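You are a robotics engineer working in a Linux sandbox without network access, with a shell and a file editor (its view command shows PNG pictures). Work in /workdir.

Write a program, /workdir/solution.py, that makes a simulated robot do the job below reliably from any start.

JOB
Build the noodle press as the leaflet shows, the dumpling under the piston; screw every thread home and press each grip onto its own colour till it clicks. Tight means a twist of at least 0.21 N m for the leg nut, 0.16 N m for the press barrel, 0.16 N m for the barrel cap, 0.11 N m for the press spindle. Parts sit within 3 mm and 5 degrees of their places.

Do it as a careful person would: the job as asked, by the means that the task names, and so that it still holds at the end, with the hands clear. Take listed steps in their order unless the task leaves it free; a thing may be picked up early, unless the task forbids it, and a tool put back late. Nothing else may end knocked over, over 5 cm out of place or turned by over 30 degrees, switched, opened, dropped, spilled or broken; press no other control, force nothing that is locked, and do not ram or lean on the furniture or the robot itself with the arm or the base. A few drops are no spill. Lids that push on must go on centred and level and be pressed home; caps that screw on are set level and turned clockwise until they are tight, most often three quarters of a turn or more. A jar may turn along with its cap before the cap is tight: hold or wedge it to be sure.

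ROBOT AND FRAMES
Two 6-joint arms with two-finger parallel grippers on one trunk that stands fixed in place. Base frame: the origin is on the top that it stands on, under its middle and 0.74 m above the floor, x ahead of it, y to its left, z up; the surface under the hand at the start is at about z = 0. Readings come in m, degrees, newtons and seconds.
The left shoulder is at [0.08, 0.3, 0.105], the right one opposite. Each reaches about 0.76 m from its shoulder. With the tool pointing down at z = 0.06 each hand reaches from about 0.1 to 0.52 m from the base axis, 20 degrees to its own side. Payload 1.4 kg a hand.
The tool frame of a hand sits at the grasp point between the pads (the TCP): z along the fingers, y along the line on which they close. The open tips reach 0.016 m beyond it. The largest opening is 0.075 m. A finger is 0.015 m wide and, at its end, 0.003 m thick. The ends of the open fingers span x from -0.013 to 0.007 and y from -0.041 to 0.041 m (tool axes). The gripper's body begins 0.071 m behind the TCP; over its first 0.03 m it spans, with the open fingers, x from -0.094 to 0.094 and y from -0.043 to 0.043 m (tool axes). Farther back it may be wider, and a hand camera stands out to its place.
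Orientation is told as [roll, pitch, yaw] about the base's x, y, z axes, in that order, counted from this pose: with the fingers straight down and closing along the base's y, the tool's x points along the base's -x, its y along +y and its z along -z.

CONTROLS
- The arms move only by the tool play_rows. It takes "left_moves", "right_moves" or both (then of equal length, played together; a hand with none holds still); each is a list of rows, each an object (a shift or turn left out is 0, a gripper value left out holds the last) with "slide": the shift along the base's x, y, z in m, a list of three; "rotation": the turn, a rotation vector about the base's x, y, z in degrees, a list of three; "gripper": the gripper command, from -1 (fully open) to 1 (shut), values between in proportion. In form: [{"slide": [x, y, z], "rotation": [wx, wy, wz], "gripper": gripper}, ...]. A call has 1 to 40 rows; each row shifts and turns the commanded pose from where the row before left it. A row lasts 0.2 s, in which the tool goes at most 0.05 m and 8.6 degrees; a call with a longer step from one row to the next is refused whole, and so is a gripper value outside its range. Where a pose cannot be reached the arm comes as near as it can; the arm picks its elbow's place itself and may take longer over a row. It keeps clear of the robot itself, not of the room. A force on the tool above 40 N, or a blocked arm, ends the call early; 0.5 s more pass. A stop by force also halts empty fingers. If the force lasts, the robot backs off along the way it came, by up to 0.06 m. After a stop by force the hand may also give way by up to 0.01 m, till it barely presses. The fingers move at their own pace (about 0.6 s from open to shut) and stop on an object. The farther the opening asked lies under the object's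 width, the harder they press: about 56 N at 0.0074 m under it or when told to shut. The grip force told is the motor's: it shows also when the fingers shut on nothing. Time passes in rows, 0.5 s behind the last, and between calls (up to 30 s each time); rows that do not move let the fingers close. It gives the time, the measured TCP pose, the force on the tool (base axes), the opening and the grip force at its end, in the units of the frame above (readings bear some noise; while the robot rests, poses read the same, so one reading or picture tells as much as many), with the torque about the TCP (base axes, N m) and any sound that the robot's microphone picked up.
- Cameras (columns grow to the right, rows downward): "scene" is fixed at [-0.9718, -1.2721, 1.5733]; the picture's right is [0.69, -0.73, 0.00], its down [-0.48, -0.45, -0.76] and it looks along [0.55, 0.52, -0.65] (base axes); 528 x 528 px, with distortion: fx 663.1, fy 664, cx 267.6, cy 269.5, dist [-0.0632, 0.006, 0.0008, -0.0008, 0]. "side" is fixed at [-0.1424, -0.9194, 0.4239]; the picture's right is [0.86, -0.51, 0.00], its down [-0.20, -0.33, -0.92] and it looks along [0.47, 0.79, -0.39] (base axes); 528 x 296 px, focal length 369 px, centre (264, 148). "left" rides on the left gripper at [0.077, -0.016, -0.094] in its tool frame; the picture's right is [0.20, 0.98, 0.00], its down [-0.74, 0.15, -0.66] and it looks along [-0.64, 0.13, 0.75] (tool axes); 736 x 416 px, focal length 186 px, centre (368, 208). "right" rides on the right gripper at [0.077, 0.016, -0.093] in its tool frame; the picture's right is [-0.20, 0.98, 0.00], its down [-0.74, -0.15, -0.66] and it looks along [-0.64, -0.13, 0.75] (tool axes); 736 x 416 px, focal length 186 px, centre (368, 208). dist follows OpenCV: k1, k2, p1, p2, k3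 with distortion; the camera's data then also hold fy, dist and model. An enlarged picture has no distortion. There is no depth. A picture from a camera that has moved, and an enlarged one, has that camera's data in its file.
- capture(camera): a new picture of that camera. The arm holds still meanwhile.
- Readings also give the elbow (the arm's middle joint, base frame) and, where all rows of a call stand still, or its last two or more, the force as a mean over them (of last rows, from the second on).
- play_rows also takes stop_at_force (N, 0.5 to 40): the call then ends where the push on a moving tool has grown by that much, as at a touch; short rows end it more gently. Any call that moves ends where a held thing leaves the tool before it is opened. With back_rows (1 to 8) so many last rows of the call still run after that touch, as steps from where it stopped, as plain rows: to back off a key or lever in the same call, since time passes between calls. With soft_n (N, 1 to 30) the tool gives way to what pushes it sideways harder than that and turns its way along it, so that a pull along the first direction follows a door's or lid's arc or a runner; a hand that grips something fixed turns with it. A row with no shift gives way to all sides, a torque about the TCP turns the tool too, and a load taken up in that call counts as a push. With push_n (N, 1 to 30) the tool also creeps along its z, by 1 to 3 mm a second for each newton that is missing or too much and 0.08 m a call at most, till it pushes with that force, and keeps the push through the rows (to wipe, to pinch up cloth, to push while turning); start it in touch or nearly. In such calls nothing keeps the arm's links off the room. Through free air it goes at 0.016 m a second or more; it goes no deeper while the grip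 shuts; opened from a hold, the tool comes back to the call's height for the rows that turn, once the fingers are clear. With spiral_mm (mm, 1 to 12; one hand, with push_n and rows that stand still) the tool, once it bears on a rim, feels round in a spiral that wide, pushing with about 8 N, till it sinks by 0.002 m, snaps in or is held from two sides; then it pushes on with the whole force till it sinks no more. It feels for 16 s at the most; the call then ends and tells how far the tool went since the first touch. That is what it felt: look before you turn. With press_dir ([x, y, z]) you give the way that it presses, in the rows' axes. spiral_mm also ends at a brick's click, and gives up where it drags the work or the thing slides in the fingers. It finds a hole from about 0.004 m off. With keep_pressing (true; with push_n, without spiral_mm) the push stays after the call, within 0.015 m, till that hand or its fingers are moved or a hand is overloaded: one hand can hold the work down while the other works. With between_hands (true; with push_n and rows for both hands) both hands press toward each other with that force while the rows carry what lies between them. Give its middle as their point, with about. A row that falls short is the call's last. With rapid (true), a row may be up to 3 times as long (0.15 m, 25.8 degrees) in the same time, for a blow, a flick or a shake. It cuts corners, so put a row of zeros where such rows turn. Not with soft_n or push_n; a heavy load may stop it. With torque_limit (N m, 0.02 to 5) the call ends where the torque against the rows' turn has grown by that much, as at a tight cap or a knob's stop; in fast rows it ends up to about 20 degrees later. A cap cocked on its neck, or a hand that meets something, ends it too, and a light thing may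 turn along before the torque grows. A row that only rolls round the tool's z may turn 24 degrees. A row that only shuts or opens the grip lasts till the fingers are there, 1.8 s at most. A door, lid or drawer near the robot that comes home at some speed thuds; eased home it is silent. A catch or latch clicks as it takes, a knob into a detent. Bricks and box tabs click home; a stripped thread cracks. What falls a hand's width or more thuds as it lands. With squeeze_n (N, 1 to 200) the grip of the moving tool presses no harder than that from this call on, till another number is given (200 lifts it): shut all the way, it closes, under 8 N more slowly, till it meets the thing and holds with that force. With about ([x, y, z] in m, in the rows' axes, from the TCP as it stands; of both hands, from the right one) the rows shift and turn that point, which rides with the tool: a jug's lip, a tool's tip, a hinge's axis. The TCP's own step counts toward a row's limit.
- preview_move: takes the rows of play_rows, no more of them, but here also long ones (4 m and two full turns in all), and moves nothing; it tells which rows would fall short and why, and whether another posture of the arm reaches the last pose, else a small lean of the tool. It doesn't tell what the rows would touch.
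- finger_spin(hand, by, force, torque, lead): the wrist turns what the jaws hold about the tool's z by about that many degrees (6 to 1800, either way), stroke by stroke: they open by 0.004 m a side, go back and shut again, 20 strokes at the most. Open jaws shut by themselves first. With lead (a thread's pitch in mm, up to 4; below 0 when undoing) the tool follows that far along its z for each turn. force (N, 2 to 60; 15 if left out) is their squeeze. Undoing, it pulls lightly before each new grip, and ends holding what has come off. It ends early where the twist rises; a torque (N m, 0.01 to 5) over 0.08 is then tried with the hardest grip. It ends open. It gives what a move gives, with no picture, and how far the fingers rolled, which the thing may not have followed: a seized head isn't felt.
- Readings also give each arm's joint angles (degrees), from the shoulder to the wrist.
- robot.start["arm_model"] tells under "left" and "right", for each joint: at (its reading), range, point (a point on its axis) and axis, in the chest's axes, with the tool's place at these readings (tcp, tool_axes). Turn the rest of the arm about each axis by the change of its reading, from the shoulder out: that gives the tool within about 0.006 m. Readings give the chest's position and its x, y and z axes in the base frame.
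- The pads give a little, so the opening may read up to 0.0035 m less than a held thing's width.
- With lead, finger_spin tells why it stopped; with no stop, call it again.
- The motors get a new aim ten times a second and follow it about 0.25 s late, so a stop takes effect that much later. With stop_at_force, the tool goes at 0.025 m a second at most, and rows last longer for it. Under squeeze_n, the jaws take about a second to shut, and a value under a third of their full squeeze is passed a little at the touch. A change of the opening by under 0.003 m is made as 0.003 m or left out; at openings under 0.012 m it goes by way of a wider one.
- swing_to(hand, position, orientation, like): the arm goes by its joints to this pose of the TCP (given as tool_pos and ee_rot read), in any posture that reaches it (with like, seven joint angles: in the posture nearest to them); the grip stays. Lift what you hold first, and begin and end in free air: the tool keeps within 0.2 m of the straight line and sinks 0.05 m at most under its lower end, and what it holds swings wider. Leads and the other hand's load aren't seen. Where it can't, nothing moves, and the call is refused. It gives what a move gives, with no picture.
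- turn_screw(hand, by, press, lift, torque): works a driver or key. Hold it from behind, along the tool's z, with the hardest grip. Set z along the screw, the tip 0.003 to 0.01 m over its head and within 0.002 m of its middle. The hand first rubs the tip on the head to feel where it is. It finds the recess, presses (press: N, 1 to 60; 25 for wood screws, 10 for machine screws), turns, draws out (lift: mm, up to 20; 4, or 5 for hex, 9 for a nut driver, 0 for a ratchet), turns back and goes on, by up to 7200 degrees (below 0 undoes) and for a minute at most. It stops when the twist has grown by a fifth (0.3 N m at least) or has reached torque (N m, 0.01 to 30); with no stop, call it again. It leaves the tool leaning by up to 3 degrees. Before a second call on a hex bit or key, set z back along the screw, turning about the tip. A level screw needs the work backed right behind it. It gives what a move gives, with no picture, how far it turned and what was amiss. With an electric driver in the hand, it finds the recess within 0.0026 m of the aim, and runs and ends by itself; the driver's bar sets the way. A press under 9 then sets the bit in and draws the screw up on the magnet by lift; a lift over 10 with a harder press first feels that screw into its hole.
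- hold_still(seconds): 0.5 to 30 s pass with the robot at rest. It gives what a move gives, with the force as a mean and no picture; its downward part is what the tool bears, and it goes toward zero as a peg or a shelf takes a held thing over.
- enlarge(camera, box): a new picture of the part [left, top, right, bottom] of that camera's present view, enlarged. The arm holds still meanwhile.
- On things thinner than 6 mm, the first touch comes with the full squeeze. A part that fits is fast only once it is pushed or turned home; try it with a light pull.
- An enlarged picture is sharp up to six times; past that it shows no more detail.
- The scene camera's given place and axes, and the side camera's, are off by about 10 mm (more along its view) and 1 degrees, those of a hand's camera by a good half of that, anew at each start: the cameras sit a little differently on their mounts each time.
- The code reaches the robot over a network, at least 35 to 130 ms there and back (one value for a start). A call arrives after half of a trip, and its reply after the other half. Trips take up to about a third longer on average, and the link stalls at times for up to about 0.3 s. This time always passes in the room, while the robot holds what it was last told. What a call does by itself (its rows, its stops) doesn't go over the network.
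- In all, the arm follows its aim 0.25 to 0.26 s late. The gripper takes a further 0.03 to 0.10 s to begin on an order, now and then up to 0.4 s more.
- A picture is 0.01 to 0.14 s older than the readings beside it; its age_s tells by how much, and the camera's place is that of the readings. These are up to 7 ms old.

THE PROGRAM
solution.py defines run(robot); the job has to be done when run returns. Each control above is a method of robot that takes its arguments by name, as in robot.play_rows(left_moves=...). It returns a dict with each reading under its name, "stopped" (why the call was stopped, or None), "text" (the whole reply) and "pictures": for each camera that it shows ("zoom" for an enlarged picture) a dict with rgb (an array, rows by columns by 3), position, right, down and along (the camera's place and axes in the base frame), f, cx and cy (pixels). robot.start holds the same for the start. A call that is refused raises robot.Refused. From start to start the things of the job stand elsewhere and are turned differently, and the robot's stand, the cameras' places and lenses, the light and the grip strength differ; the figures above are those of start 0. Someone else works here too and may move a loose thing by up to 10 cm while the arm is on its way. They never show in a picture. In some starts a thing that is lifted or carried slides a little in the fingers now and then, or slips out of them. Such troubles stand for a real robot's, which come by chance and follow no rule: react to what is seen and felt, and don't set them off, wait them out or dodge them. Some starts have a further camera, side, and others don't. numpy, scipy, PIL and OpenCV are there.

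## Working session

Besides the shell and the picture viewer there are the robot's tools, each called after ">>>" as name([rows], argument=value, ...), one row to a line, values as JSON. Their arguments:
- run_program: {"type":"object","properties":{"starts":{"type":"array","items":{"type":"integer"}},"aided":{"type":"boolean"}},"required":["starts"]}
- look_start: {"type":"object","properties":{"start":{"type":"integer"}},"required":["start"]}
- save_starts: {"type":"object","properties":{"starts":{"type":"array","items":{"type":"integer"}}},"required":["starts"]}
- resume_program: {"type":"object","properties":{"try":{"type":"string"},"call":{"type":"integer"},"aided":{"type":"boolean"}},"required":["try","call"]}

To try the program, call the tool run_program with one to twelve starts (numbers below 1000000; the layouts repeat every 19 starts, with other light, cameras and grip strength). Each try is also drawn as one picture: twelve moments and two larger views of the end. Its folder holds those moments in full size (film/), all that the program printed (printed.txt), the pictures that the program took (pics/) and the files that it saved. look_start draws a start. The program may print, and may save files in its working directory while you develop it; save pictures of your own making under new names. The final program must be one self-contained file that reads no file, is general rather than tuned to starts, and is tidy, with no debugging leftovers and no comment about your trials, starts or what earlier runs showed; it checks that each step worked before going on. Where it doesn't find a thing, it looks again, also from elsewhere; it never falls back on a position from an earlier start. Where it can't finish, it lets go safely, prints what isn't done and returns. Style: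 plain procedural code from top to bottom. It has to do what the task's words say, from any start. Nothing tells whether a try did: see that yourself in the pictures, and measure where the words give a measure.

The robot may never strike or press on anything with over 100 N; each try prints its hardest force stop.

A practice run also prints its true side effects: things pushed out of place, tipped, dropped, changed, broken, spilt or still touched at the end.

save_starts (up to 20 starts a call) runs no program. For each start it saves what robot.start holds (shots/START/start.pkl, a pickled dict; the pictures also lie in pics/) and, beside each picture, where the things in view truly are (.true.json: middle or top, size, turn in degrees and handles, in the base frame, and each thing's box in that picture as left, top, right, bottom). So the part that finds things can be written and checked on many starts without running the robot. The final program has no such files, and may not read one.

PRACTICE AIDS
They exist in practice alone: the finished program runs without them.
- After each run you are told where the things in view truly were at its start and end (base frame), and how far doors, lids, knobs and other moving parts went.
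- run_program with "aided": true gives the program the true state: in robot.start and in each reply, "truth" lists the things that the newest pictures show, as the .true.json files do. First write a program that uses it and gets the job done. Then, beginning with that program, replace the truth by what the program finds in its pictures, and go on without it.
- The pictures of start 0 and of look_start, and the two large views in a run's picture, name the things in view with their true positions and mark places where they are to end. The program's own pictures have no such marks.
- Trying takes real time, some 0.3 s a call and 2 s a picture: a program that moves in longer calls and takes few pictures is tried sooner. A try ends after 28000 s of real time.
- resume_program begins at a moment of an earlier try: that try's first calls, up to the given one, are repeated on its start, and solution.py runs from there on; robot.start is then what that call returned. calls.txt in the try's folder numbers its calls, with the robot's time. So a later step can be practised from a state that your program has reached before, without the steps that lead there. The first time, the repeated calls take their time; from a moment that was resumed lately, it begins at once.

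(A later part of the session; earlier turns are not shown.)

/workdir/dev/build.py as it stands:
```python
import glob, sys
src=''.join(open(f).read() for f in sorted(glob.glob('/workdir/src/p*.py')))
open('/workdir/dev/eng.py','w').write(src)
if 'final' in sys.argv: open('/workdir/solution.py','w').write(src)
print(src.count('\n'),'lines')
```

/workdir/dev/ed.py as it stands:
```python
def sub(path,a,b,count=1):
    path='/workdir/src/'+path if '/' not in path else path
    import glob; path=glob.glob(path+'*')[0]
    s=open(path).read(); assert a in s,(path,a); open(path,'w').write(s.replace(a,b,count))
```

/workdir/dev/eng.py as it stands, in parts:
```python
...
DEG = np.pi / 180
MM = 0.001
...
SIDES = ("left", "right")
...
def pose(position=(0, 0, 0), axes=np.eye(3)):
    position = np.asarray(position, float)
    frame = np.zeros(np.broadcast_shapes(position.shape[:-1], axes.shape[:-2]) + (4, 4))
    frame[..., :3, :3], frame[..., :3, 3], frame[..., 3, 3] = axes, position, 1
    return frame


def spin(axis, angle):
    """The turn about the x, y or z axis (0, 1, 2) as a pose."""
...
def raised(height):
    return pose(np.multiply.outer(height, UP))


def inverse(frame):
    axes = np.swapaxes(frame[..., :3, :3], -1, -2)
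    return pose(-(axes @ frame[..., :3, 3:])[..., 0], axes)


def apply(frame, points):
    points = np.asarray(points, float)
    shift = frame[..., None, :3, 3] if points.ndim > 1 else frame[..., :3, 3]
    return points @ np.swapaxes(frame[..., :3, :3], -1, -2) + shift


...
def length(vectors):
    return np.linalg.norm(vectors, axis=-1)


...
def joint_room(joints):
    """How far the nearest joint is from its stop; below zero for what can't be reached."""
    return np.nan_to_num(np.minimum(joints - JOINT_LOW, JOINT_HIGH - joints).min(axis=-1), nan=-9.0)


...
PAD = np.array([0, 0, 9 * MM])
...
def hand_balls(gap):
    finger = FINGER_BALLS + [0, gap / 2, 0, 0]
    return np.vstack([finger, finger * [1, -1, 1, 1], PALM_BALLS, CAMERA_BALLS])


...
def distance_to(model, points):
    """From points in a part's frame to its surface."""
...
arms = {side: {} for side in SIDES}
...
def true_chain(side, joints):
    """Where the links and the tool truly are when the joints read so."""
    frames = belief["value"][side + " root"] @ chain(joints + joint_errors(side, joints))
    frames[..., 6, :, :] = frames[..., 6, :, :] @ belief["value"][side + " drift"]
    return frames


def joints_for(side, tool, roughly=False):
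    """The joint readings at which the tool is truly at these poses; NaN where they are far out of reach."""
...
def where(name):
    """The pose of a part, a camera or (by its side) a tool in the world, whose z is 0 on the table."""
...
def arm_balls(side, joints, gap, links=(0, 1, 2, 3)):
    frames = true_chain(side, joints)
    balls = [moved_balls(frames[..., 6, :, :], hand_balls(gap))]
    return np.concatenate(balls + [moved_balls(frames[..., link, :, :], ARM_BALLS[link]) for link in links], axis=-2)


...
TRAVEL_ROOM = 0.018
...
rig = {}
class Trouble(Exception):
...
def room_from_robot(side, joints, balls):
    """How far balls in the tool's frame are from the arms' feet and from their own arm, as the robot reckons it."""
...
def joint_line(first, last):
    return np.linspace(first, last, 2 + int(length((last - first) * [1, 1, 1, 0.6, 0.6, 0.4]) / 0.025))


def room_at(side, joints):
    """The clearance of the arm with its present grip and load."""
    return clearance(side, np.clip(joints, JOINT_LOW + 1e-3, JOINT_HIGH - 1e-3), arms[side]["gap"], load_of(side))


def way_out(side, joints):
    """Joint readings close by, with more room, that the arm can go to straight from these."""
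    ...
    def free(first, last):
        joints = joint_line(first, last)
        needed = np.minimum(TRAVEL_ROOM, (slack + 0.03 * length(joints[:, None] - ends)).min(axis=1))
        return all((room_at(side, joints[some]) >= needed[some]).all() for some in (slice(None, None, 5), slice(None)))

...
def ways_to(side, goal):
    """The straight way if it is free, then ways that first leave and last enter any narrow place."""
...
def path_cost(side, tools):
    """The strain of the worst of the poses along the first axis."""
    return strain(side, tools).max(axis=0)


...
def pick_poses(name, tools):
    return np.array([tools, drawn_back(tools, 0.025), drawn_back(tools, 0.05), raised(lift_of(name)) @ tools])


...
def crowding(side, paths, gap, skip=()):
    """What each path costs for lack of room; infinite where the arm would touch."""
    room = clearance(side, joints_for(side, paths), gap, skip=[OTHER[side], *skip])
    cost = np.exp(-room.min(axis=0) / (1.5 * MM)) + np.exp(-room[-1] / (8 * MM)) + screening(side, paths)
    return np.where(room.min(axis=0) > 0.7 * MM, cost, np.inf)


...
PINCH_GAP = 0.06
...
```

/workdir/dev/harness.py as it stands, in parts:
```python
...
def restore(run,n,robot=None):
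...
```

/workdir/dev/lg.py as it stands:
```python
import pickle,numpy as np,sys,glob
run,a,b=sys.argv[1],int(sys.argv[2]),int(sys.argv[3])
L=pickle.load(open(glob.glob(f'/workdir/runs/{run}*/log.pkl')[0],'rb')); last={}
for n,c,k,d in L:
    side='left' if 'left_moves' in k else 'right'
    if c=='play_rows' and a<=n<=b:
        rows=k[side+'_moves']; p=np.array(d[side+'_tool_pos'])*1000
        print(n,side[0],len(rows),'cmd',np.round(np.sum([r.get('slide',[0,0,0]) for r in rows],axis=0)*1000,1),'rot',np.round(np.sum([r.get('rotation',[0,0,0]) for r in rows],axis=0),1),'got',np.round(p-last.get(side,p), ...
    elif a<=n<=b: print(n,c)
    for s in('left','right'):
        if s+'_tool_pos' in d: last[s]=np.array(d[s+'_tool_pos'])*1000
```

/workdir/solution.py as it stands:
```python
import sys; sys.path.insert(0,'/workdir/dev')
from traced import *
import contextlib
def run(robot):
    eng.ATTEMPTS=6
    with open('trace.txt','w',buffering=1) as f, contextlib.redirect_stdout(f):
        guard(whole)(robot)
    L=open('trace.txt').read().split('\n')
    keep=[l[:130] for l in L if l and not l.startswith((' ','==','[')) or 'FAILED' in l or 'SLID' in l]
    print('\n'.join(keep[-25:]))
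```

```bash
cd /workdir && cat src/p7_handling.py
```

```text
# ---------------------------------------------------------------- taking and setting down

OPENING = 14 * MM
SEEN = 0.45
BULK = hand_balls(0.02)[::2]
GRASPS = {  # pads' place (x, y) and heights on the part, width, directions, side tilt, dislike
    "dish": [((0, 48.5), (19,), 4, (0,), -33, 0)],
    "leg": [((0, 0), (52, 60), 14, (0,), 0, 0)],
    "plate": [((0, 0), (18.5, 21), 62, range(0, 120, 15), 0, 0), ((0, 52), (9, 11), 26, (90, 270), 0, 1)],
    "nut": [((0, 0), (10.5, 12), 27, (0,), 0, 0)],
    "die": [((0, 0), (15, 17), 54, (0,), 0, 0)],
    "barrel": [((0, 0), (36, 48, 62, 72), 55, (0,), 0, 0)],
    "dumpling": [((0, 0), (22, 31), 42, (0,), 0, -0.3)],
    "piston": [((0, 0), (25, 27), 16, (0,), 0, 0)],
    "cap": [((0, 0), (22, 24), 31, (0,), 0, 0), ((0, 0), (10,), 62, (0,), 0, 0.3)],
    "spindle": [((0, 0), (56,), 16, (0, 180), 0, 0)],
}
GIRTHS = {  # the heights and widths at which a part that is tipped over can be held from any side
    "leg": ((52, 14), (62, 14), (34, 14), (12, 14), (86, 8)), "nut": ((9, 27), (6, 27)), "die": ((7.5, 54),),
    "barrel": ((48, 55), (64, 55), (32, 55)), "dumpling": ((18, 42),), "piston": ((5, 48), (22, 16)),
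    "cap": ((6.5, 62), (20, 31)), "spindle": ((28, 12), (14, 12), (42, 12)),
    "red grip": ((17, 20.6), (10, 20.6)), "green grip": ((17, 20.6), (10, 20.6))}
LENGTHS = {"nut": 14, "red grip": 28, "green grip": 28}


def grasps_of(entries):
    """The tool's poses in the part's frame, the widths between the pads, and how little each is liked."""
    tools, widths, dislikes = [], [], []
    tilts = np.arange(-30, 80, 7.5)
    for place, heights, width, yaws, side_tilt, dislike in entries:
        for rank, height in enumerate(heights):
            for yaw in yaws:
                tools.append(pose(np.array([*place, height]) * MM) @ spin(2, yaw * DEG) @ spin(0, side_tilt * DEG)
                             @ spin(1, -tilts * DEG) @ DOWNWARD @ pose(-PAD))
                widths.append(np.full(len(tilts), width * MM))
                dislikes.append(dislike + 0.3 * rank + np.abs(tilts) / 60)
    return np.concatenate(tools), np.concatenate(widths), np.concatenate(dislikes)


def grasps_all_round(name):
    """The same for a part that is tipped over."""
    tools, widths, dislikes = [], [], []
    tilts = np.arange(-180, 180, 7.5)
    for shy in (0, 2.5, 5):
        hand = raised(shy * MM) @ DOWNWARD @ pose(-PAD)
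        for rank, (height, width) in enumerate(GIRTHS[kind_of(name)]):
            for yaw in (90, 270) if name == "spindle" else (0,):
                tools.append(raised(height * MM) @ spin(2, yaw * DEG) @ spin(1, -tilts * DEG) @ hand)
                widths.append(np.full(len(tilts), width * MM))
                dislikes.append(0.2 * rank + shy / 8 + np.abs(tilts - 60) / 120)
        if kind_of(name) in LENGTHS:
            tools.append(raised(LENGTHS[kind_of(name)] / 2 * MM) @ spin(0, np.array([90, -90]) * DEG) @ hand)
            widths.append(np.full(2, LENGTHS[kind_of(name)] * MM))
            dislikes.append(np.full(2, 0.6 + shy / 8))
    return np.concatenate(tools), np.concatenate(widths), np.concatenate(dislikes)


def likenesses(name):
    """The turns that leave a part as it was."""
    turns = spin(2, np.arange(0, 360, 360 / (SHAPES[kind_of(name)]["repeats"] or 24)) * DEG)
    return np.concatenate([turns, turns @ raised(36 * MM) @ DOWNWARD]) if name == "dumpling" else turns


def height_over_table(tools, balls):
    return (tools[..., 2, :3] @ balls[:, :3].T + tools[..., 2, 3:] - balls[:, 3]).min(axis=-1)


def strain(side, tools):
    """How awkward tool poses are for an arm; infinite where it can't take them."""
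    joints = joints_for(side, tools, roughly=True)
    room, reach = joint_room(joints), length(tools[..., :2, 3] - ROOT[side][:2])
    cost = np.exp(-np.maximum(room, 0) / (8 * DEG)) + 0.25 * joints[..., 5] ** 2 + 0.8 * joints[..., 4] ** 2
    cost += (np.maximum(np.abs(joints[..., 2] - 7 * DEG) - 45 * DEG, 0) / (20 * DEG)) ** 2 + (np.maximum(reach - 0.35, 0) / 0.12) ** 2
    return np.where((room > 1.5 * DEG) & (height_over_table(tools, BULK) > -3 * MM), cost, np.inf)


def drawn_back(tools, distance):
    return tools @ raised(-distance)


def back_off_distance(name, grasp):
    """How far the open hand has to go back along its fingers to be clear of the part."""
    return np.clip(0.028 - apply(inverse(grasp), parts[name]["corners"])[:, 2].min(), 0.035, 0.07)


def path_cost(side, tools):
    """The strain of the worst of the poses along the first axis."""
    return strain(side, tools).max(axis=0)


def open_gap(width):
    return np.clip(width + OPENING, 24 * MM, WIDEST)


def release_gap(name, width):
    """The barrel leaves the fingers little room to open."""
    return min(width + (4.5 if name in ("dumpling", "piston") else 11) * MM, WIDEST)


def lift_of(name):
    return 0.04 if belief["parent"][name] else 0.025


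def pick_poses(name, tools):
    return np.array([tools, drawn_back(tools, 0.025), drawn_back(tools, 0.05), raised(lift_of(name)) @ tools])


def place_poses(tools, frames, rise, sweep):
    """The tool where it sets a part down, as it then draws back or turns the part, and where it came from."""
    after = [frames @ spin(2, -share * sweep) @ inverse(frames) @ tools if sweep else drawn_back(tools, 0.04 * share)
             for share in (0.5, 1)]
    return np.array([tools, *after, raised(rise) @ tools])


def screening(side, paths):
    """What each path (the poses along the first axis) costs because the spindle's other pin blocks the camera's view."""
    if "spindle" not in rig["done"]:
        return 0.0
    sight = apply(paths, np.linspace(belief["value"][side + " camera"][:3, 3], 2 * PAD, 15)[:10])
    pins = apply(where("spindle"), [(x * MM, 0, 0.075) for x in PIN_X.values()])
    return 1.5 * (length(sight[..., None, :] - pins) < 0.022).any(axis=(0, 2, 3))


def crowding(side, paths, gap, skip=()):
    """What each path costs for lack of room; infinite where the arm would touch."""
    room = clearance(side, joints_for(side, paths), gap, skip=[OTHER[side], *skip])
    cost = np.exp(-room.min(axis=0) / (1.5 * MM)) + np.exp(-room[-1] / (8 * MM)) + screening(side, paths)
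    return np.where(room.min(axis=0) > 0.7 * MM, cost, np.inf)


def plan_move(name, goals, rise, sweep=0.0, sides=SIDES):
    """The cheapest arm and grasp, as a tool pose in the part's frame, that takes the part to one of the goals."""
    upright = lean(where(name) @ likenesses(name)).min() < 25 * DEG and lean(goals).min() < 25 * DEG
    all_round = kind_of(name) in GIRTHS and not (upright and kind_of(name) in GRASPS)
    grasps, widths, dislikes = grasps_all_round(name) if all_round else grasps_of(GRASPS[kind_of(name)])
    dislikes += rig["unrest"] * chance.random(len(dislikes))
    turned_grasps = likenesses(name)[None] @ grasps[:, None]
    picks = pick_poses(name, where(name) @ turned_grasps)
    places = place_poses(goals[None] @ grasps[:, None], goals[None], rise, sweep)
    best = {"cost": np.inf}
    for side in sides:
        pick_costs, place_costs = 0.5 * path_cost(side, picks), path_cost(side, places)
        pick_costs += rig["unrest"] * (chance.random(pick_costs.shape[1]) + chance.random())
        bounds = pick_costs.min(axis=1) + place_costs.min(axis=1) + dislikes
        for number in np.argsort(bounds):
            if not bounds[number] < best["cost"] - 0.3:
                break
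            gap, ways = open_gap(widths[number]), np.argsort(place_costs[number])[:12]
            pick_costs[number] += crowding(side, picks[:3, number], gap)
            if pick_costs[number].min() == np.inf:
                continue
            cramped = crowding(side, places[:, number, ways], release_gap(name, widths[number]), [name])
            place_cost = (place_costs[number, ways] + cramped).min()
            costs = pick_costs[number] + place_cost + dislikes[number]
            for way in np.argsort(costs):
                if costs[way] < best["cost"] and permitted(side, picks[2::-1, number, way], gap + 4 * MM):
                    best = {"side": side, "grasp": turned_grasps[number, way], "width": widths[number], "gap": gap,
                            "cost": costs[way], "placing": place_cost + dislikes[number]}
    return best if best["cost"] < np.inf else None


def crooked_grasps(side, name, straight, gap):
    """Bends these grasps a little, round by round, to find room for the hand; tells the best with what they are worth."""
    limits = np.array([5 * MM, 0, 2 * MM, 28 * DEG, 4 * DEG, 28 * DEG])
    skews = chance.uniform(-1, 1, (len(straight), 6))
    for _ in range(3):
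        grasps = straight @ pose(PAD) @ nudge(skews * limits) @ pose(-PAD)
        paths = pick_poses(name, where(name) @ grasps)[:3]
        kept = np.flatnonzero(path_cost(side, paths) < np.inf)[:800]
        if not len(kept):
            return
        room = clearance(side, joints_for(side, paths[:, kept]), gap, skip=[OTHER[side]]).min(axis=0)
        worth = np.minimum(room / MM, 2.5) - 0.7 * length(skews[kept]) ** 2
        yield worth.max(), grasps[kept[worth.argmax()]]
        chosen = np.repeat(kept[np.argsort(-worth)[:20]], 20)
        straight, skews = straight[chosen], np.clip(skews[chosen] + 0.25 * chance.normal(size=(len(chosen), 6)), -1, 1)


def plan_rescue(name):
    """Any grasp at all that gets hold of an awkwardly lying part."""
    grasps, widths, _ = grasps_all_round(name) if kind_of(name) in GIRTHS else grasps_of(GRASPS[kind_of(name)])
    plans = []
    for side in SIDES:
        for width in np.unique(widths):
            straight = chance.choice(likenesses(name), 12000) @ chance.choice(grasps[widths == width], 12000)
            gap = min(width + chance.uniform(6, 12) * MM, WIDEST)
            plans += [{"side": side, "grasp": grasp, "width": width, "gap": gap, "cost": chance.random() * rig["unrest"] - worth,
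                       "crooked": True} for worth, grasp in crooked_grasps(side, name, straight, gap) if worth > -4]
    for plan in sorted(plans, key=lambda one: one["cost"]):
        if permitted(plan["side"], pick_poses(name, where(name) @ plan["grasp"])[2::-1], plan["gap"] + 4 * MM):
            return plan
    raise Trouble("no grasp was found")


def settle(side, tool, near=0.5 * MM):
    """Brings the tool to a true pose close by, making up for the joints' friction."""
    for _ in range(3):
        miss = twist_of(inverse(where(side)) @ tool)
        if length(miss[:3]) < near and length(miss[3:]) < near / 0.08:
            return
        play(side, joints_for(side, tool), 0.5)


def inspect(side, *names, around=None):
    """Fits the named parts, and others that show, in a close-up; tells how well the named ones matched."""
    picture = close_up(side, np.vstack([corners_of(name) for name in names]) if around is None else around, 1.5)
    matches = track_all(picture, dict.fromkeys(names)) if picture else {}
    return [matches.get(name) or 0.0 for name in names]


def fresh_view(first, name):
    """Takes the first arm's camera, or else the other's, to a fresh view of the part; tells which, if any."""
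    points = apply(where(name), np.vstack(parts[name]["edges"])[::3, :3])
    steep = (68, 90) if belief["parent"][name] == "barrel" and name != "cap" else (25, 85)
    nearest = 0.11 + max(rig["floor"] - middle_of(name)[2], 0)
    for side, farthest in ((first, nearest + 0.11), (first, nearest + 0.2), (OTHER[first], nearest + 0.2)):
        park(OTHER[side])
        choices = np.vstack([viewpoints(side, middle_of(name), (nearest, farthest), steep) for _ in range(2)])
        choices = choices[np.argsort(length(choices - arms[side]["joints"]))[:50]]
        eyes = (true_chain(side, choices)[:, 6] @ belief["value"][side + " camera"])[:, :3, 3]
        shown = np.array([np.mean(~hidden_by_parts(eye, points)) for eye in eyes])
        for index in np.argsort(-shown / (1 + 0.15 * length(choices - arms[side]["joints"])))[:3]:
            if travel(side, choices[index]):
                return side
    return None


def look_from_elsewhere(side, name):
    """Tells how well the part matches in a fresh view."""
    side = fresh_view(side, name)
    return inspect(side, belief["parent"][name] or name, name, around=corners_of(name))[1] if side else 0.0


def confirm(side, name):
    """Makes sure that a part which the hand has let go of shows where it is believed to be."""
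    if inspect(side, belief["parent"][name] or name, name, around=corners_of(name))[1] > SEEN:
        return
    withdraw(side)
    for slack in (1, 3):
        doubt(name, slack * spread(1, 1, 1.5, 2))
        if look_from_elsewhere(side, name) > SEEN:
            return
    lose(name)
    raise Trouble("it is not where it was put")


def wrong_way_round(side, name):
    """Whether a close-up shows that the part lies the other way round; the belief then follows."""
    picture = close_up(side, corners_of(name), 1.9) if name != "dumpling" else None
    if picture is None:
        return False
    scores = []
    for _ in range(2):
        result = fit_loosely(name, picture, spread(2.5, 2.5, 2, 2)) or {"match": 0, "extent": 0}
        edges = result["extent"] * max(result["match"] - 0.35, 0)
        scores.append(pin_colours(picture, where(name)) if name == "spindle" else edges)
        turn_round(name)
    if scores[1] < (scores[0] + 0.35 if name == "spindle" else 1.07 * scores[0] + 1):
        return False
    turn_round(name)
    loosen(name, spread(2.5, 2.5, 2, 2))
    track(name, picture)
    return True


def grip_part(side, name, plan):
    """Shuts the hand on the part; on the dumpling so lightly that it keeps no dent."""
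    squeeze, squash, slack = (4.5, 6, 6) if name == "dumpling" else (200, 1.5, 4)
    set_gap(side, 0, squeeze_n=squeeze)
    if name == "dumpling":
        order("hold_still", seconds=0.5)
    if abs(arms[side]["gap"] - plan["width"] + squash * MM) > slack * MM:
        doubt(name, spread(3, 1, 1, 3))
        raise Trouble("the fingers did not close on it")
    doubt(name, np.array([0.5 * MM, 2 * MM, 0.5 * MM, 1.5 * DEG, 1 * DEG, 2 * DEG]), plan["grasp"] @ pose(PAD))
    rig["last rest"][name] = belief["parent"][name], belief["value"][name]
    attach(name, side)
    gap = arms[side]["gap"]
    arms[side].update({"held width": plan["width"], "least gap": max(0.35 * plan["width"], min(gap - 4.5 * MM, 0.75 * gap))})


def note_squared(side, name, grasp):
    """Takes in that the pads have centred the part between them, and have squared it up if its sides are flat."""
    flat = (0.25 if kind_of(name) == "leg" else 1.5) * DEG
    if name not in ("dish", "dumpling"):
        constrain(name, side, inverse(grasp), np.array([0.1, 0.3 * MM, 0.1, flat, 1, flat]), grasp @ pose(PAD))


def play_in_hand(name):
    """By how many mm a part may slide along itself in the hand and still look much the same."""
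    return 2.5 if kind_of(name) == "leg" else 0.25


def check_held(side, name, match):
    """Makes sure that the part shows in the hand, if need be where it has slid or swung to."""
    for _ in range(2):
        if match > SEEN - 0.1:
            return
        loosen(name, np.array([8 * MM, 1 * MM, 8 * MM, 2 * DEG, 25 * DEG, 2 * DEG]))
        match = inspect(side, name)[0]
    if match < SEEN:
        raise Trouble("it does not show in the hand")


def approach(name, plan):
    """Brings the open hand before the part and makes sure that the part is still there."""
    side, grasp = plan["side"], plan["grasp"]
    back = back_off_distance(name, grasp)
    park(OTHER[side])
    set_gap(side, plan["gap"], squeeze_n=200)
    while back > 0.02 and strain(side, drawn_back(where(name) @ grasp, back)) == np.inf:
        back -= 0.005
    if not travel(side, joints_for(side, drawn_back(where(name) @ grasp, back))):
        raise Trouble("the way to it is blocked")
    look_round(side, LOOSE_PARTS)
    if name in parts and inspect(side, name)[0] < 0.4:
        lose(name)
    if name not in parts or length(miss_of(side, drawn_back(where(name) @ grasp, back))[:3]) > 0.02:
        raise Trouble("it is no longer where it was")
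    if (name in rig["last seen"] or "grip" in name) and wrong_way_round(side, name):
        raise Trouble("it lies the other way round")
    path = pick_poses(name, where(name) @ grasp)[2::-1]
    if clearance(side, joints_for(side, path), plan["gap"], skip=[name, OTHER[side]]).min() < (-5 if "crooked" in plan else -1.5) * MM:
        raise Trouble("something is in the hand's way")
    if not permitted(side, path, plan["gap"]):
        raise Trouble("the hand would come too near the robot's body")
    settle(side, drawn_back(where(name) @ grasp, back), 1.5 * MM)


def take(name, plan):
    """Picks the part up as planned."""
    side, grasp, lift = plan["side"], plan["grasp"], lift_of(name)
    approach(name, plan)
    if slide_to(side, drawn_back(where(name) @ grasp, 0.008), 0.4) or length(arms[side]["force"]) > 18:
        raise Trouble("the hand met something")
    inspect(side, name)
    slide_to(side, where(name) @ grasp, 0.2)
    settle(side, where(name) @ grasp, 0.8 * MM)
    grip_part(side, name, plan)
    inspect(side, name)
    lifted = raised(lift) @ where(side)
    upward = "crooked" not in plan and permitted(side, lifted[None], arms[side]["gap"])
    slide_to(side, lifted if upward else raised(3 * MM) @ drawn_back(where(side), 0.045), 0.3)
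    if "crooked" in plan:
        loosen(name, spread(2, 2, 10, 10))
    else:
        doubt(name, spread(0.3, play_in_hand(name), 0.7, 0.7))
        note_squared(side, name, grasp)
    check_held(side, name, inspect(side, name)[0])


def reachable_goals(side, name, goals, rise, sweep=0.0):
    """The numbers of the goals to which the held part can be taken, the handiest first."""
    places = place_poses(tool_for(name, goals), goals, rise, sweep)
    costs = path_cost(side, places) + screening(side, places) + rig["unrest"] * chance.random(len(goals))
    ways = np.argsort(costs)[:24]
    room = clearance(side, joints_for(side, places[:, ways]), arms[side]["gap"] + 0.006).min(axis=0)
    costs = np.where(room > -1.5 * MM, costs[ways] + np.exp(-room.clip(-0.01) / (1.5 * MM)), np.inf)
    return ways[np.argsort(costs)[:np.isfinite(costs).sum()]]


def hover(side, name, goals, rise, sweep=0.0):
    """Carries the held part to that height over the best of the goals and tells which."""
    for way in reachable_goals(side, name, goals, rise, sweep)[:3]:
        if travel(side, joints_for(side, raised(rise) @ tool_for(name, goals[way]))):
            doubt(name, spread(0.2, play_in_hand(name), 0.5, 0.5))
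            return way
    raise Trouble("its place can't be reached with this grasp")


def tool_for(name, frame):
    """The tool's pose that puts the held part at this one."""
    return frame @ inverse(belief["value"][name])


def miss_of(name, frame):
    """What the part lacks of being at this pose, along and about the pose's axes."""
    return twist_of(inverse(frame) @ where(name))


def let_go(side, name, holder):
    """Opens the hand; the part stays with the holder, or on the table."""
    attach(name, holder)
    set_gap(side, release_gap(name, arms[side]["held width"]))


def draw_back(side, back=0.04):
    """Takes the hand back along its fingers, and on till it has room."""
    while back > 0.005 and strain(side, drawn_back(where(side), back)) == np.inf:
        back -= 0.005
    slide_to(side, drawn_back(where(side), back), 0.5)
    get_clear(side)


def lower(side, name, frame):
    """Lowers the held part till it is at that pose or sits on something, or till the camera is about to."""
    for _ in range(12):
        above = (where(name) - frame)[2, 3]
        step = min(above + 1.2 * MM, 4.5 * MM)
        if height_over_table(where(side), CAMERA_BALLS) < step - 2 * MM:
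            return
        slide_to(side, raised(-step) @ where(side), 0.1, touch=True)
        if above < 3.3 * MM or above - (where(name) - frame)[2, 3] < 0.3 * step:
            return


def withdraw(side):
    """Takes a hand away from whatever it is near."""
    if held_by(side):
        for _ in range(4):
            if room_at(side, arms[side]["joints"][None])[0] < 4 * MM:
                slide_to(side, raised(0.015) @ where(side), 0.3)
        get_clear(side)
    elif room_at(side, arms[side]["joints"][None])[0] < 0.7 * TRAVEL_ROOM or arms[side]["grip"] > 2:
        set_gap(side, min(arms[side]["gap"] + 0.012, WIDEST))
        draw_back(side)


def free_places(name, sides):
    """Bare places for the part, no nearer to the table's ends than things have stood; the handiest for these arms first."""
    cells = np.stack(np.meshgrid(np.arange(0.06, 0.44, 0.02), np.arange(*rig["table span"], 0.02), 0), axis=-1).reshape(-1, 3)
    room = np.min([distance_to(model, apply(inverse(where(other)), cells + 0.005 * UP))
                   for other, model in parts.items() if other != name], axis=0)
    room = np.minimum(room, length(cells - where("base")[:3, 3]) - 0.125) - parts[name]["radius"]
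    on_mat = (length(cells[:, None] - rig["mat"]) < parts[name]["radius"] + 0.012).sum(axis=1) > 2
    reaches = np.array([length((cells - ROOT[side])[:, :2]) for side in sides])
    costs = np.square(np.maximum(reaches - 0.26, 0.2 - reaches).clip(0) / 0.12).sum(axis=0) + 2 * np.exp(-room / 0.025)
    costs += chance.uniform(0, 0.3, len(cells))
    usable = np.flatnonzero((room > 0.015) & ~on_mat)
    return cells[usable[np.argsort(costs[usable])]]


def come_to_rest(name, frame):
    """The pose in which a part comes to lie that is let go on the table at this one."""
    rests = spin(0, np.array(TIPS[kind_of(name)]) * DEG)[:, None] @ likenesses(name)
    top = max(rests[..., 2, :3].reshape(-1, 3) @ frame[:3, :3].T, key=lambda direction: direction[2])
    rocked = Rotation.align_vectors(UP, top)[0].as_matrix() @ frame[:3, :3]
    return pose(apply(frame, parts[name]["middle"]) * [1, 1, 0]) @ on_table(name, pose(axes=rocked))


def set_down(side, name, frames):
    """Sets the held part down on the table at the best of these poses."""
    frame = frames[hover(side, name, frames, 0.02)]
    inspect(side, name)
    slide_to(side, tool_for(name, raised(5 * MM) @ frame), 0.3)
    lower(side, name, frame)
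    let_go(side, name, None)
    draw_back(side)
    believe(name, come_to_rest(name, where(name)), FIXED)
    loosen(name, spread(2.5, 0.3, 0.3, 3))
    confirm(side, name)


def put_aside(side, name):
    """Sets the held part down on a bare place: in a way that it can rest if the hand allows that, else as it is held."""
    places = pose(free_places(name, [side])[:24:4])[:, None]
    rests = np.concatenate([frame @ likenesses(name) for _, frame in resting_poses(name, True)])
    as_held = spin(2, np.arange(0, 360, 15) * DEG) @ on_table(name, pose(axes=where(name)[:3, :3]))
    for poses, height in ((rests, 0), (rests, 6), (as_held, 0), (as_held, 6), (rests, 20), (as_held, 20), (as_held, 50)):
        frames = (raised(height * MM) @ places @ poses).reshape(-1, 4, 4)
        if len(reachable_goals(side, name, frames, 0.02)):
            break
    set_down(side, name, frames)
```

```bash
cd /workdir && python dev/lg.py 100_start18 1004 1017 j | cut -c1-260; cat > /tmp/t1.py <<'E'
import sys; sys.path.insert(0,'/workdir/dev')
from harness import *
import eng
restore('100_start18',1037)
class R:
    class Refused(Exception): pass
    def preview_move(s,**k): return {'text':''}
rig['robot']=R(); rig['unrest']=0
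name='red grip'
ways = spin(2, np.arange(0, 360, 7.5) * DEG)[:, None] @ spin(0, np.array([90, -90]) * DEG)
grasps = (raised(10 * MM) @ ways @ pose(-PAD / 2)).reshape(-1, 4, 4)
paths = pick_poses(name, where(name) @ grasps)[:3]
costs = np.array([path_cost(side, paths) + crowding(side, paths, PINCH_GAP) for side in SIDES])
print(where(name)[:3,3], where('spindle')[:3,3], where('base')[:3,3])
for arm, way in zip(*np.unravel_index(np.argsort(costs, axis=None)[:20], costs.shape)):
    if costs[arm,way]<np.inf:
        side=SIDES[arm]; g=joints_for(side,paths[2,way]); arms[side]['gap']=PINCH_GAP
        t=time.time(); w=next(ways_to(side,g),None)
        print(side,way,costs[arm,way].round(2),(g/DEG).round(0),paths[2,way][:3,2].round(2),room_at(side,g[None]).round(4),None if w is None else len(w),round(time.time()-t,1))
for s in SIDES: print(s,(arms[s]['joints']/DEG).round(0),where(s)[:3,3])
E
python /tmp/t1.py
```

```text
1004 enlarge
1005 preview_move
1006 r 17 cmd [  11.4 -329.9  -43.9] rot [  -1.    30.4 -118.6] got [  11.8 -329.8  -46. ] F [0.3, 0.6, -0.9] gap 0.0313  {} [-58 -15   0  90  81  88  -2]
1007 preview_move
1008 l 1 cmd [0 0 0] rot [0 0 0] got [0.  0.1 0. ] F [-0.5, 0.4, 0.6] gap 0.0596  {'squeeze_n': 200} [-61 -17   0  92  81  89   2]
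1009 preview_move
1010 r 12 cmd [ 18.9 324.4  76.3] rot [ 47.2 -25.5  50.1] got [ 18.6 326.3  71.2] F [-0.2, -1.2, 1.0] gap 0.0313  {} [ -4 -36   0 104  76  40  36]
1011 enlarge
1012 preview_move
1013 r 12 cmd [ -21.3 -327.8  -71.5] rot [-48.1  25.2 -48.6] got [ -19.6 -329.   -68. ] F [-0.5, 1.2, -1.5] gap 0.0313  {} [-59 -14   0  89  82  87  -2]
1014 preview_move
1015 l 1 cmd [0 0 0] rot [0 0 0] got [0. 0. 0.] F [0.6, 0.2, -0.2] gap 0.0596  {'squeeze_n': 200} [-61 -17   0  92  81  89   2]
1016 r 13 cmd [ 53.5 363.4  42.4] rot [ 32.8 -16.2  74.5] got [ 51.3 361.   41. ] F [0.2, -1.0, 0.0] gap 0.0313  {} [ 16 -21   0  95  74  52  18]
1017 enlarge
[ 0.185 -0.135  0.231] [ 0.207 -0.099  0.169] [ 0.208 -0.099  0.   ]
left 62 1.45 [ -89.  -16.   57. -133.   19.  -87.] [ 0.37 -0.93 -0.  ] [0.018] None 4.2
left 21 1.96 [ -89.  -16.   57. -133.   42.   93.] [ 0.7  -0.72  0.  ] [0.018] None 4.2
left 60 2.88 [ -82.  -20.   59. -133.    6.  -87.] [ 0.25 -0.97 -0.  ] [0.019] None 4.3
left 58 2.98 [ -75.  -21.   60. -132.   -9.  -87.] [ 0.12 -0.99 -0.  ] [0.014] None 4.3
left 56 3.26 [ -68.  -21.   60. -133.  -24.  -87.] [-0.01 -1.   -0.  ] [0.008] 3 0.3
left 54 4.0 [ -61.  -18.   59. -134.  -38.  -87.] [-0.14 -0.99 -0.01] [0.003] 3 0.3
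left [ 61. -17.   2.  -9.  -1.   2.] [0.168 0.489 0.241]
right [-59. -16.   1.  -9.   2.   2.] [ 0.166 -0.486  0.237]
```

```bash
cd /workdir && PYTHONPATH=dev python - <<'E'
from ed import sub
sub('p5','''def free_ways(side, start, goal, detours=120):
    """Ways to the goal that touch nothing known, as their corners in joint readings, the shortest first."""''',
'''def free_ways(side, start, goal, detours, room=TRAVEL_ROOM):
    """Ways to the goal that touch nothing known, as their corners in joint readings; they are grown from both ends."""''')
sub('p5','needed = np.minimum(TRAVEL_ROOM, (slack','needed = np.minimum(room, (slack')
sub('p5','''    vias = vias[(joint_room(vias) > 4 * DEG) & (room_at(side, vias) > TRAVEL_ROOM + 0.005)]
    from_start, to_goal = [], []
    for via in vias[np.argsort(length(vias - start) + length(vias - goal))][:detours]:
        leaves, arrives = free(start, via), free(via, goal)
        if leaves and arrives:
            yield [start, via, goal]
        pairs = [(via, late) for late in to_goal[-3:] if leaves] + [(early, via) for early in from_start[-3:] if arrives]
        yield from ([start, early, late, goal] for early, late in pairs if not (leaves and arrives) and free(early, late))
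        from_start += [via] * leaves
        to_goal += [via] * arrives
''','''    vias = vias[(joint_room(vias) > 4 * DEG) & (room_at(side, vias) > room + 0.005)]
    trees = [[start]], [[goal]]
    for via in vias[np.argsort(length(vias - start) + length(vias - goal))][:detours]:
        joined = []
        for tree in trees:
            nearest = tree[:1] + sorted(tree[1:], key=lambda way: length(way[-1] - via) + len(way))[:3]
            grown = next(([way + [via]] for way in nearest if len(way) < 4 and free(way[-1], via)), [])
            tree += grown
            joined += grown
        if len(joined) == 2:
            yield joined[0] + joined[1][-2::-1]
''')
sub('p5','''    for _ in range(2):
        out, into = [start, *way_out(side, start)], [goal, *way_out(side, goal)]
        for _, corners in zip(range(12), free_ways(side, out[-1], into[-1])):''','''    for share in (1, 0.8, 0.6):
        out, into = [start, *way_out(side, start)], [goal, *way_out(side, goal)]
        for _, corners in zip(range(8), free_ways(side, out[-1], into[-1], 150, share * TRAVEL_ROOM)):''')
E
grep -n "free_ways" src/*.py dev/*.py | grep -v eng.py; python dev/build.py; for i in 1 2; do python /tmp/t1.py; done
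```

```text
src/p5_motion.py:224:def free_ways(side, start, goal, detours, room=TRAVEL_ROOM):
src/p5_motion.py:254:    yield from free_ways(side, start, goal, 0)
src/p5_motion.py:257:        for _, corners in zip(range(8), free_ways(side, out[-1], into[-1], 150, share * TRAVEL_ROOM)):
2676 lines
[ 0.185 -0.135  0.231] [ 0.207 -0.099  0.169] [ 0.208 -0.099  0.   ]
left 62 1.45 [ -89.  -16.   57. -133.   19.  -87.] [ 0.37 -0.93 -0.  ] [0.018] 4 7.3
left 21 1.96 [ -89.  -16.   57. -133.   42.   93.] [ 0.7  -0.72  0.  ] [0.018] 4 7.3
left 60 2.88 [ -82.  -20.   59. -133.    6.  -87.] [ 0.25 -0.97 -0.  ] [0.019] None 8.5
left 58 2.98 [ -75.  -21.   60. -132.   -9.  -87.] [ 0.12 -0.99 -0.  ] [0.014] None 8.5
left 56 3.26 [ -68.  -21.   60. -133.  -24.  -87.] [-0.01 -1.   -0.  ] [0.008] 4 0.6
left 54 4.0 [ -61.  -18.   59. -134.  -38.  -87.] [-0.14 -0.99 -0.01] [0.003] 3 0.3
left [ 61. -17.   2.  -9.  -1.   2.] [0.168 0.489 0.241]
right [-59. -16.   1.  -9.   2.   2.] [ 0.166 -0.486  0.237]
[ 0.185 -0.135  0.231] [ 0.207 -0.099  0.169] [ 0.208 -0.099  0.   ]
left 62 1.45 [ -89.  -16.   57. -133.   19.  -87.] [ 0.37 -0.93 -0.  ] [0.018] 4 7.2
left 21 1.96 [ -89.  -16.   57. -133.   42.   93.] [ 0.7  -0.72  0.  ] [0.018] 4 7.4
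left 60 2.88 [ -82.  -20.   59. -133.    6.  -87.] [ 0.25 -0.97 -0.  ] [0.019] None 8.7
left 58 2.98 [ -75.  -21.   60. -132.   -9.  -87.] [ 0.12 -0.99 -0.  ] [0.014] None 8.7
left 56 3.26 [ -68.  -21.   60. -133.  -24.  -87.] [-0.01 -1.   -0.  ] [0.008] 4 0.6
left 54 4.0 [ -61.  -18.   59. -134.  -38.  -87.] [-0.14 -0.99 -0.01] [0.003] 3 0.3
left [ 61. -17.   2.  -9.  -1.   2.] [0.168 0.489 0.241]
right [-59. -16.   1.  -9.   2.   2.] [ 0.166 -0.486  0.237]
```

```bash
cd /workdir && cat >> /tmp/t1.py <<'E'
side='left'; g=joints_for(side,paths[2,60])
def why(j):
    b=arm_balls(side,j[None],PINCH_GAP,links=(3,2,1))[0]; out={}
    for n,m in parts.items():
        d=distance_to(m,apply(inverse(where(n)),b[:,:3]))-b[:,3]
        if d.min()<0.03: out[n]=round(d.min()*1000)
    out['own']=round(1000*room_from_robot(side,j[None],hand_balls(PINCH_GAP))[0])
    return out
for dj in ([0,0,0,0,0,0],[0,-5,0,0,0,0],[0,-10,0,0,0,0],[0,-20,0,0,0,0],[0,-30,0,0,0,0],[0,0,-10,0,0,0],[0,0,-20,10,0,0],[5,0,0,0,0,0],[10,0,0,0,0,0],[20,0,0,0,0,0],[10,-15,0,0,0,0],[20,-15,0,0,0,0],[30,-15,0,0,0,0],[60,-15,0,0,0,0]):
    j=g+np.array(dj)*DEG; print(dj,true_chain(side,j)[6][:3,3].round(3),why(j))
print(JOINT_LOW/DEG,JOINT_HIGH/DEG)
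E
sed -i 's/w=next(ways_to(side,g),None)/w=None/' /tmp/t1.py; python /tmp/t1.py | tail -16; grep -n '"pole"' src/*.py
```

```text
right [-59. -16.   1.  -9.   2.   2.] [ 0.166 -0.486  0.237]
[0, 0, 0, 0, 0, 0] [ 0.172 -0.083  0.241] {'cap': 21, 'spindle': 19, 'own': 996}
[0, -5, 0, 0, 0, 0] [ 0.17  -0.07   0.273] {'spindle': 25, 'own': 996}
[0, -10, 0, 0, 0, 0] [ 0.167 -0.054  0.304] {'own': 996}
[0, -20, 0, 0, 0, 0] [ 0.162 -0.015  0.362] {'pole': 15, 'own': 996}
[0, -30, 0, 0, 0, 0] [0.155 0.034 0.411] {'pole': 14, 'own': 996}
[0, 0, -10, 0, 0, 0] [ 0.172 -0.096  0.323] {'pole': 20, 'own': 996}
[0, 0, -20, 10, 0, 0] [ 0.172 -0.105  0.366] {'pole': -13, 'own': 996}
[5, 0, 0, 0, 0, 0] [ 0.205 -0.072  0.242] {'cap': 18, 'spindle': 5, 'own': 996}
[10, 0, 0, 0, 0, 0] [ 0.237 -0.058  0.243] {'cap': 26, 'spindle': 8, 'own': 996}
[20, 0, 0, 0, 0, 0] [ 0.297 -0.022  0.244] {'own': 996}
[10, -15, 0, 0, 0, 0] [ 0.222 -0.012  0.335] {'own': 996}
[20, -15, 0, 0, 0, 0] [0.273 0.021 0.336] {'own': 996}
[30, -15, 0, 0, 0, 0] [0.319 0.062 0.337] {'own': 996}
[60, -15, 0, 0, 0, 0] [0.403 0.224 0.339] {'own': 996}
[-170.  -86.  -65. -176.  -72. -116.] [170. 116.  83.  -3.  72. 116.]
src/p2_shapes.py:131:    "pole": shape("dark", 0, turned([(47, 0), (47, 90), (22, 110), (22, 380), (80, 420), (80, 600)])),
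src/p6_finding.py:457:    add_part("pole", pose(-ROOT["left"]), FIXED, "left root")
```

```bash
cd /workdir && cat >> /tmp/t1.py <<'E'
start=arms[side]['joints']; arms[side]['gap']=PINCH_GAP
for v in ([10,-15,0,0,0,0],[20,-15,0,0,0,0],[60,-15,0,0,0,0]):
    v=g+np.array(v)*DEG
    print((room_at(side,joint_line(g,v))*1000).round(0)[::2]); print((room_at(side,joint_line(v,start))*1000).round(0)[::5])
for j in joint_line(g,start)[::6]: print((j/DEG).round(0),why(j),room_at(side,j[None]).round(3))
E
python /tmp/t1.py | tail -36
```

```text
[0, 0, -20, 10, 0, 0] [ 0.172 -0.105  0.366] {'pole': -13, 'own': 996}
[5, 0, 0, 0, 0, 0] [ 0.205 -0.072  0.242] {'cap': 18, 'spindle': 5, 'own': 996}
[10, 0, 0, 0, 0, 0] [ 0.237 -0.058  0.243] {'cap': 26, 'spindle': 8, 'own': 996}
[20, 0, 0, 0, 0, 0] [ 0.297 -0.022  0.244] {'own': 996}
[10, -15, 0, 0, 0, 0] [ 0.222 -0.012  0.335] {'own': 996}
[20, -15, 0, 0, 0, 0] [0.273 0.021 0.336] {'own': 996}
[30, -15, 0, 0, 0, 0] [0.319 0.062 0.337] {'own': 996}
[60, -15, 0, 0, 0, 0] [0.403 0.224 0.339] {'own': 996}
[-170.  -86.  -65. -176.  -72. -116.] [170. 116.  83.  -3.  72. 116.]
[19. 10. 13. 17. 23. 35. 35.]
[35. 35. 35. 35. 35. 35. 35. 35. 35. 35. 35. 35. 35. 35. 35. 35. 35. 35. 35. 35. 35. 35. 35. 35.]
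[19.  6.  2.  1.  5. 19. 34. 35. 35. 35.]
[35. 35. 35. 35. 35. 35. 35. 35. 35. 35. 35. 35. 35. 35. 35. 35. 35. 35. 35. 35. 35. 35. 35.]
[19.  6. -0. -5. -5.  6. 19. 30. 35. 35. 35. 35. 35. 35. 35. 35. 35. 35. 35. 35. 35. 35. 35.]
[35. 35. 35. 35. 35. 35. 35. 35. 35. 35. 35. 35. 35. 35. 35. 35. 35. 35. 35.]
[ -82.  -20.   59. -133.    6.  -87.] {'cap': 21, 'spindle': 19, 'own': 996} [0.019]
[ -75.  -19.   56. -127.    5.  -83.] {'cap': 12, 'spindle': 9, 'barrel': 27, 'own': 996} [0.009]
[ -68.  -19.   54. -120.    5.  -78.] {'cap': 27, 'spindle': 14, 'own': 996} [0.014]
[ -61.  -19.   51. -114.    5.  -74.] {'spindle': 23, 'own': 996} [0.023]
[ -54.  -19.   48. -108.    4.  -70.] {'spindle': 23, 'own': 996} [0.023]
[ -47.  -19.   45. -102.    4.  -65.] {'own': 996} [0.035]
[-40. -19.  42. -96.   4. -61.] {'own': 996} [0.035]
[-33. -19.  40. -90.   3. -57.] {'own': 996} [0.035]
[-26. -19.  37. -84.   3. -52.] {'own': 996} [0.035]
[-19. -18.  34. -78.   3. -48.] {'own': 996} [0.035]
[-12. -18.  31. -72.   2. -44.] {'own': 996} [0.035]
[ -5. -18.  28. -66.   2. -39.] {'own': 996} [0.035]
[  2. -18.  26. -60.   2. -35.] {'own': 996} [0.035]
[  9. -18.  23. -54.   1. -31.] {'own': 996} [0.035]
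[ 16. -18.  20. -48.   1. -26.] {'own': 996} [0.035]
[ 23. -18.  17. -42.   1. -22.] {'own': 996} [0.035]
[ 30. -18.  14. -36.   0. -18.] {'own': 996} [0.035]
[ 36. -17.  12. -30.  -0. -13.] {'own': 996} [0.035]
[ 43. -17.   9. -24.  -0.  -9.] {'own': 996} [0.035]
[ 50. -17.   6. -18.  -1.  -5.] {'own': 996} [0.035]
[ 57. -17.   3. -12.  -1.  -0.] {'own': 76} [0.035]
```

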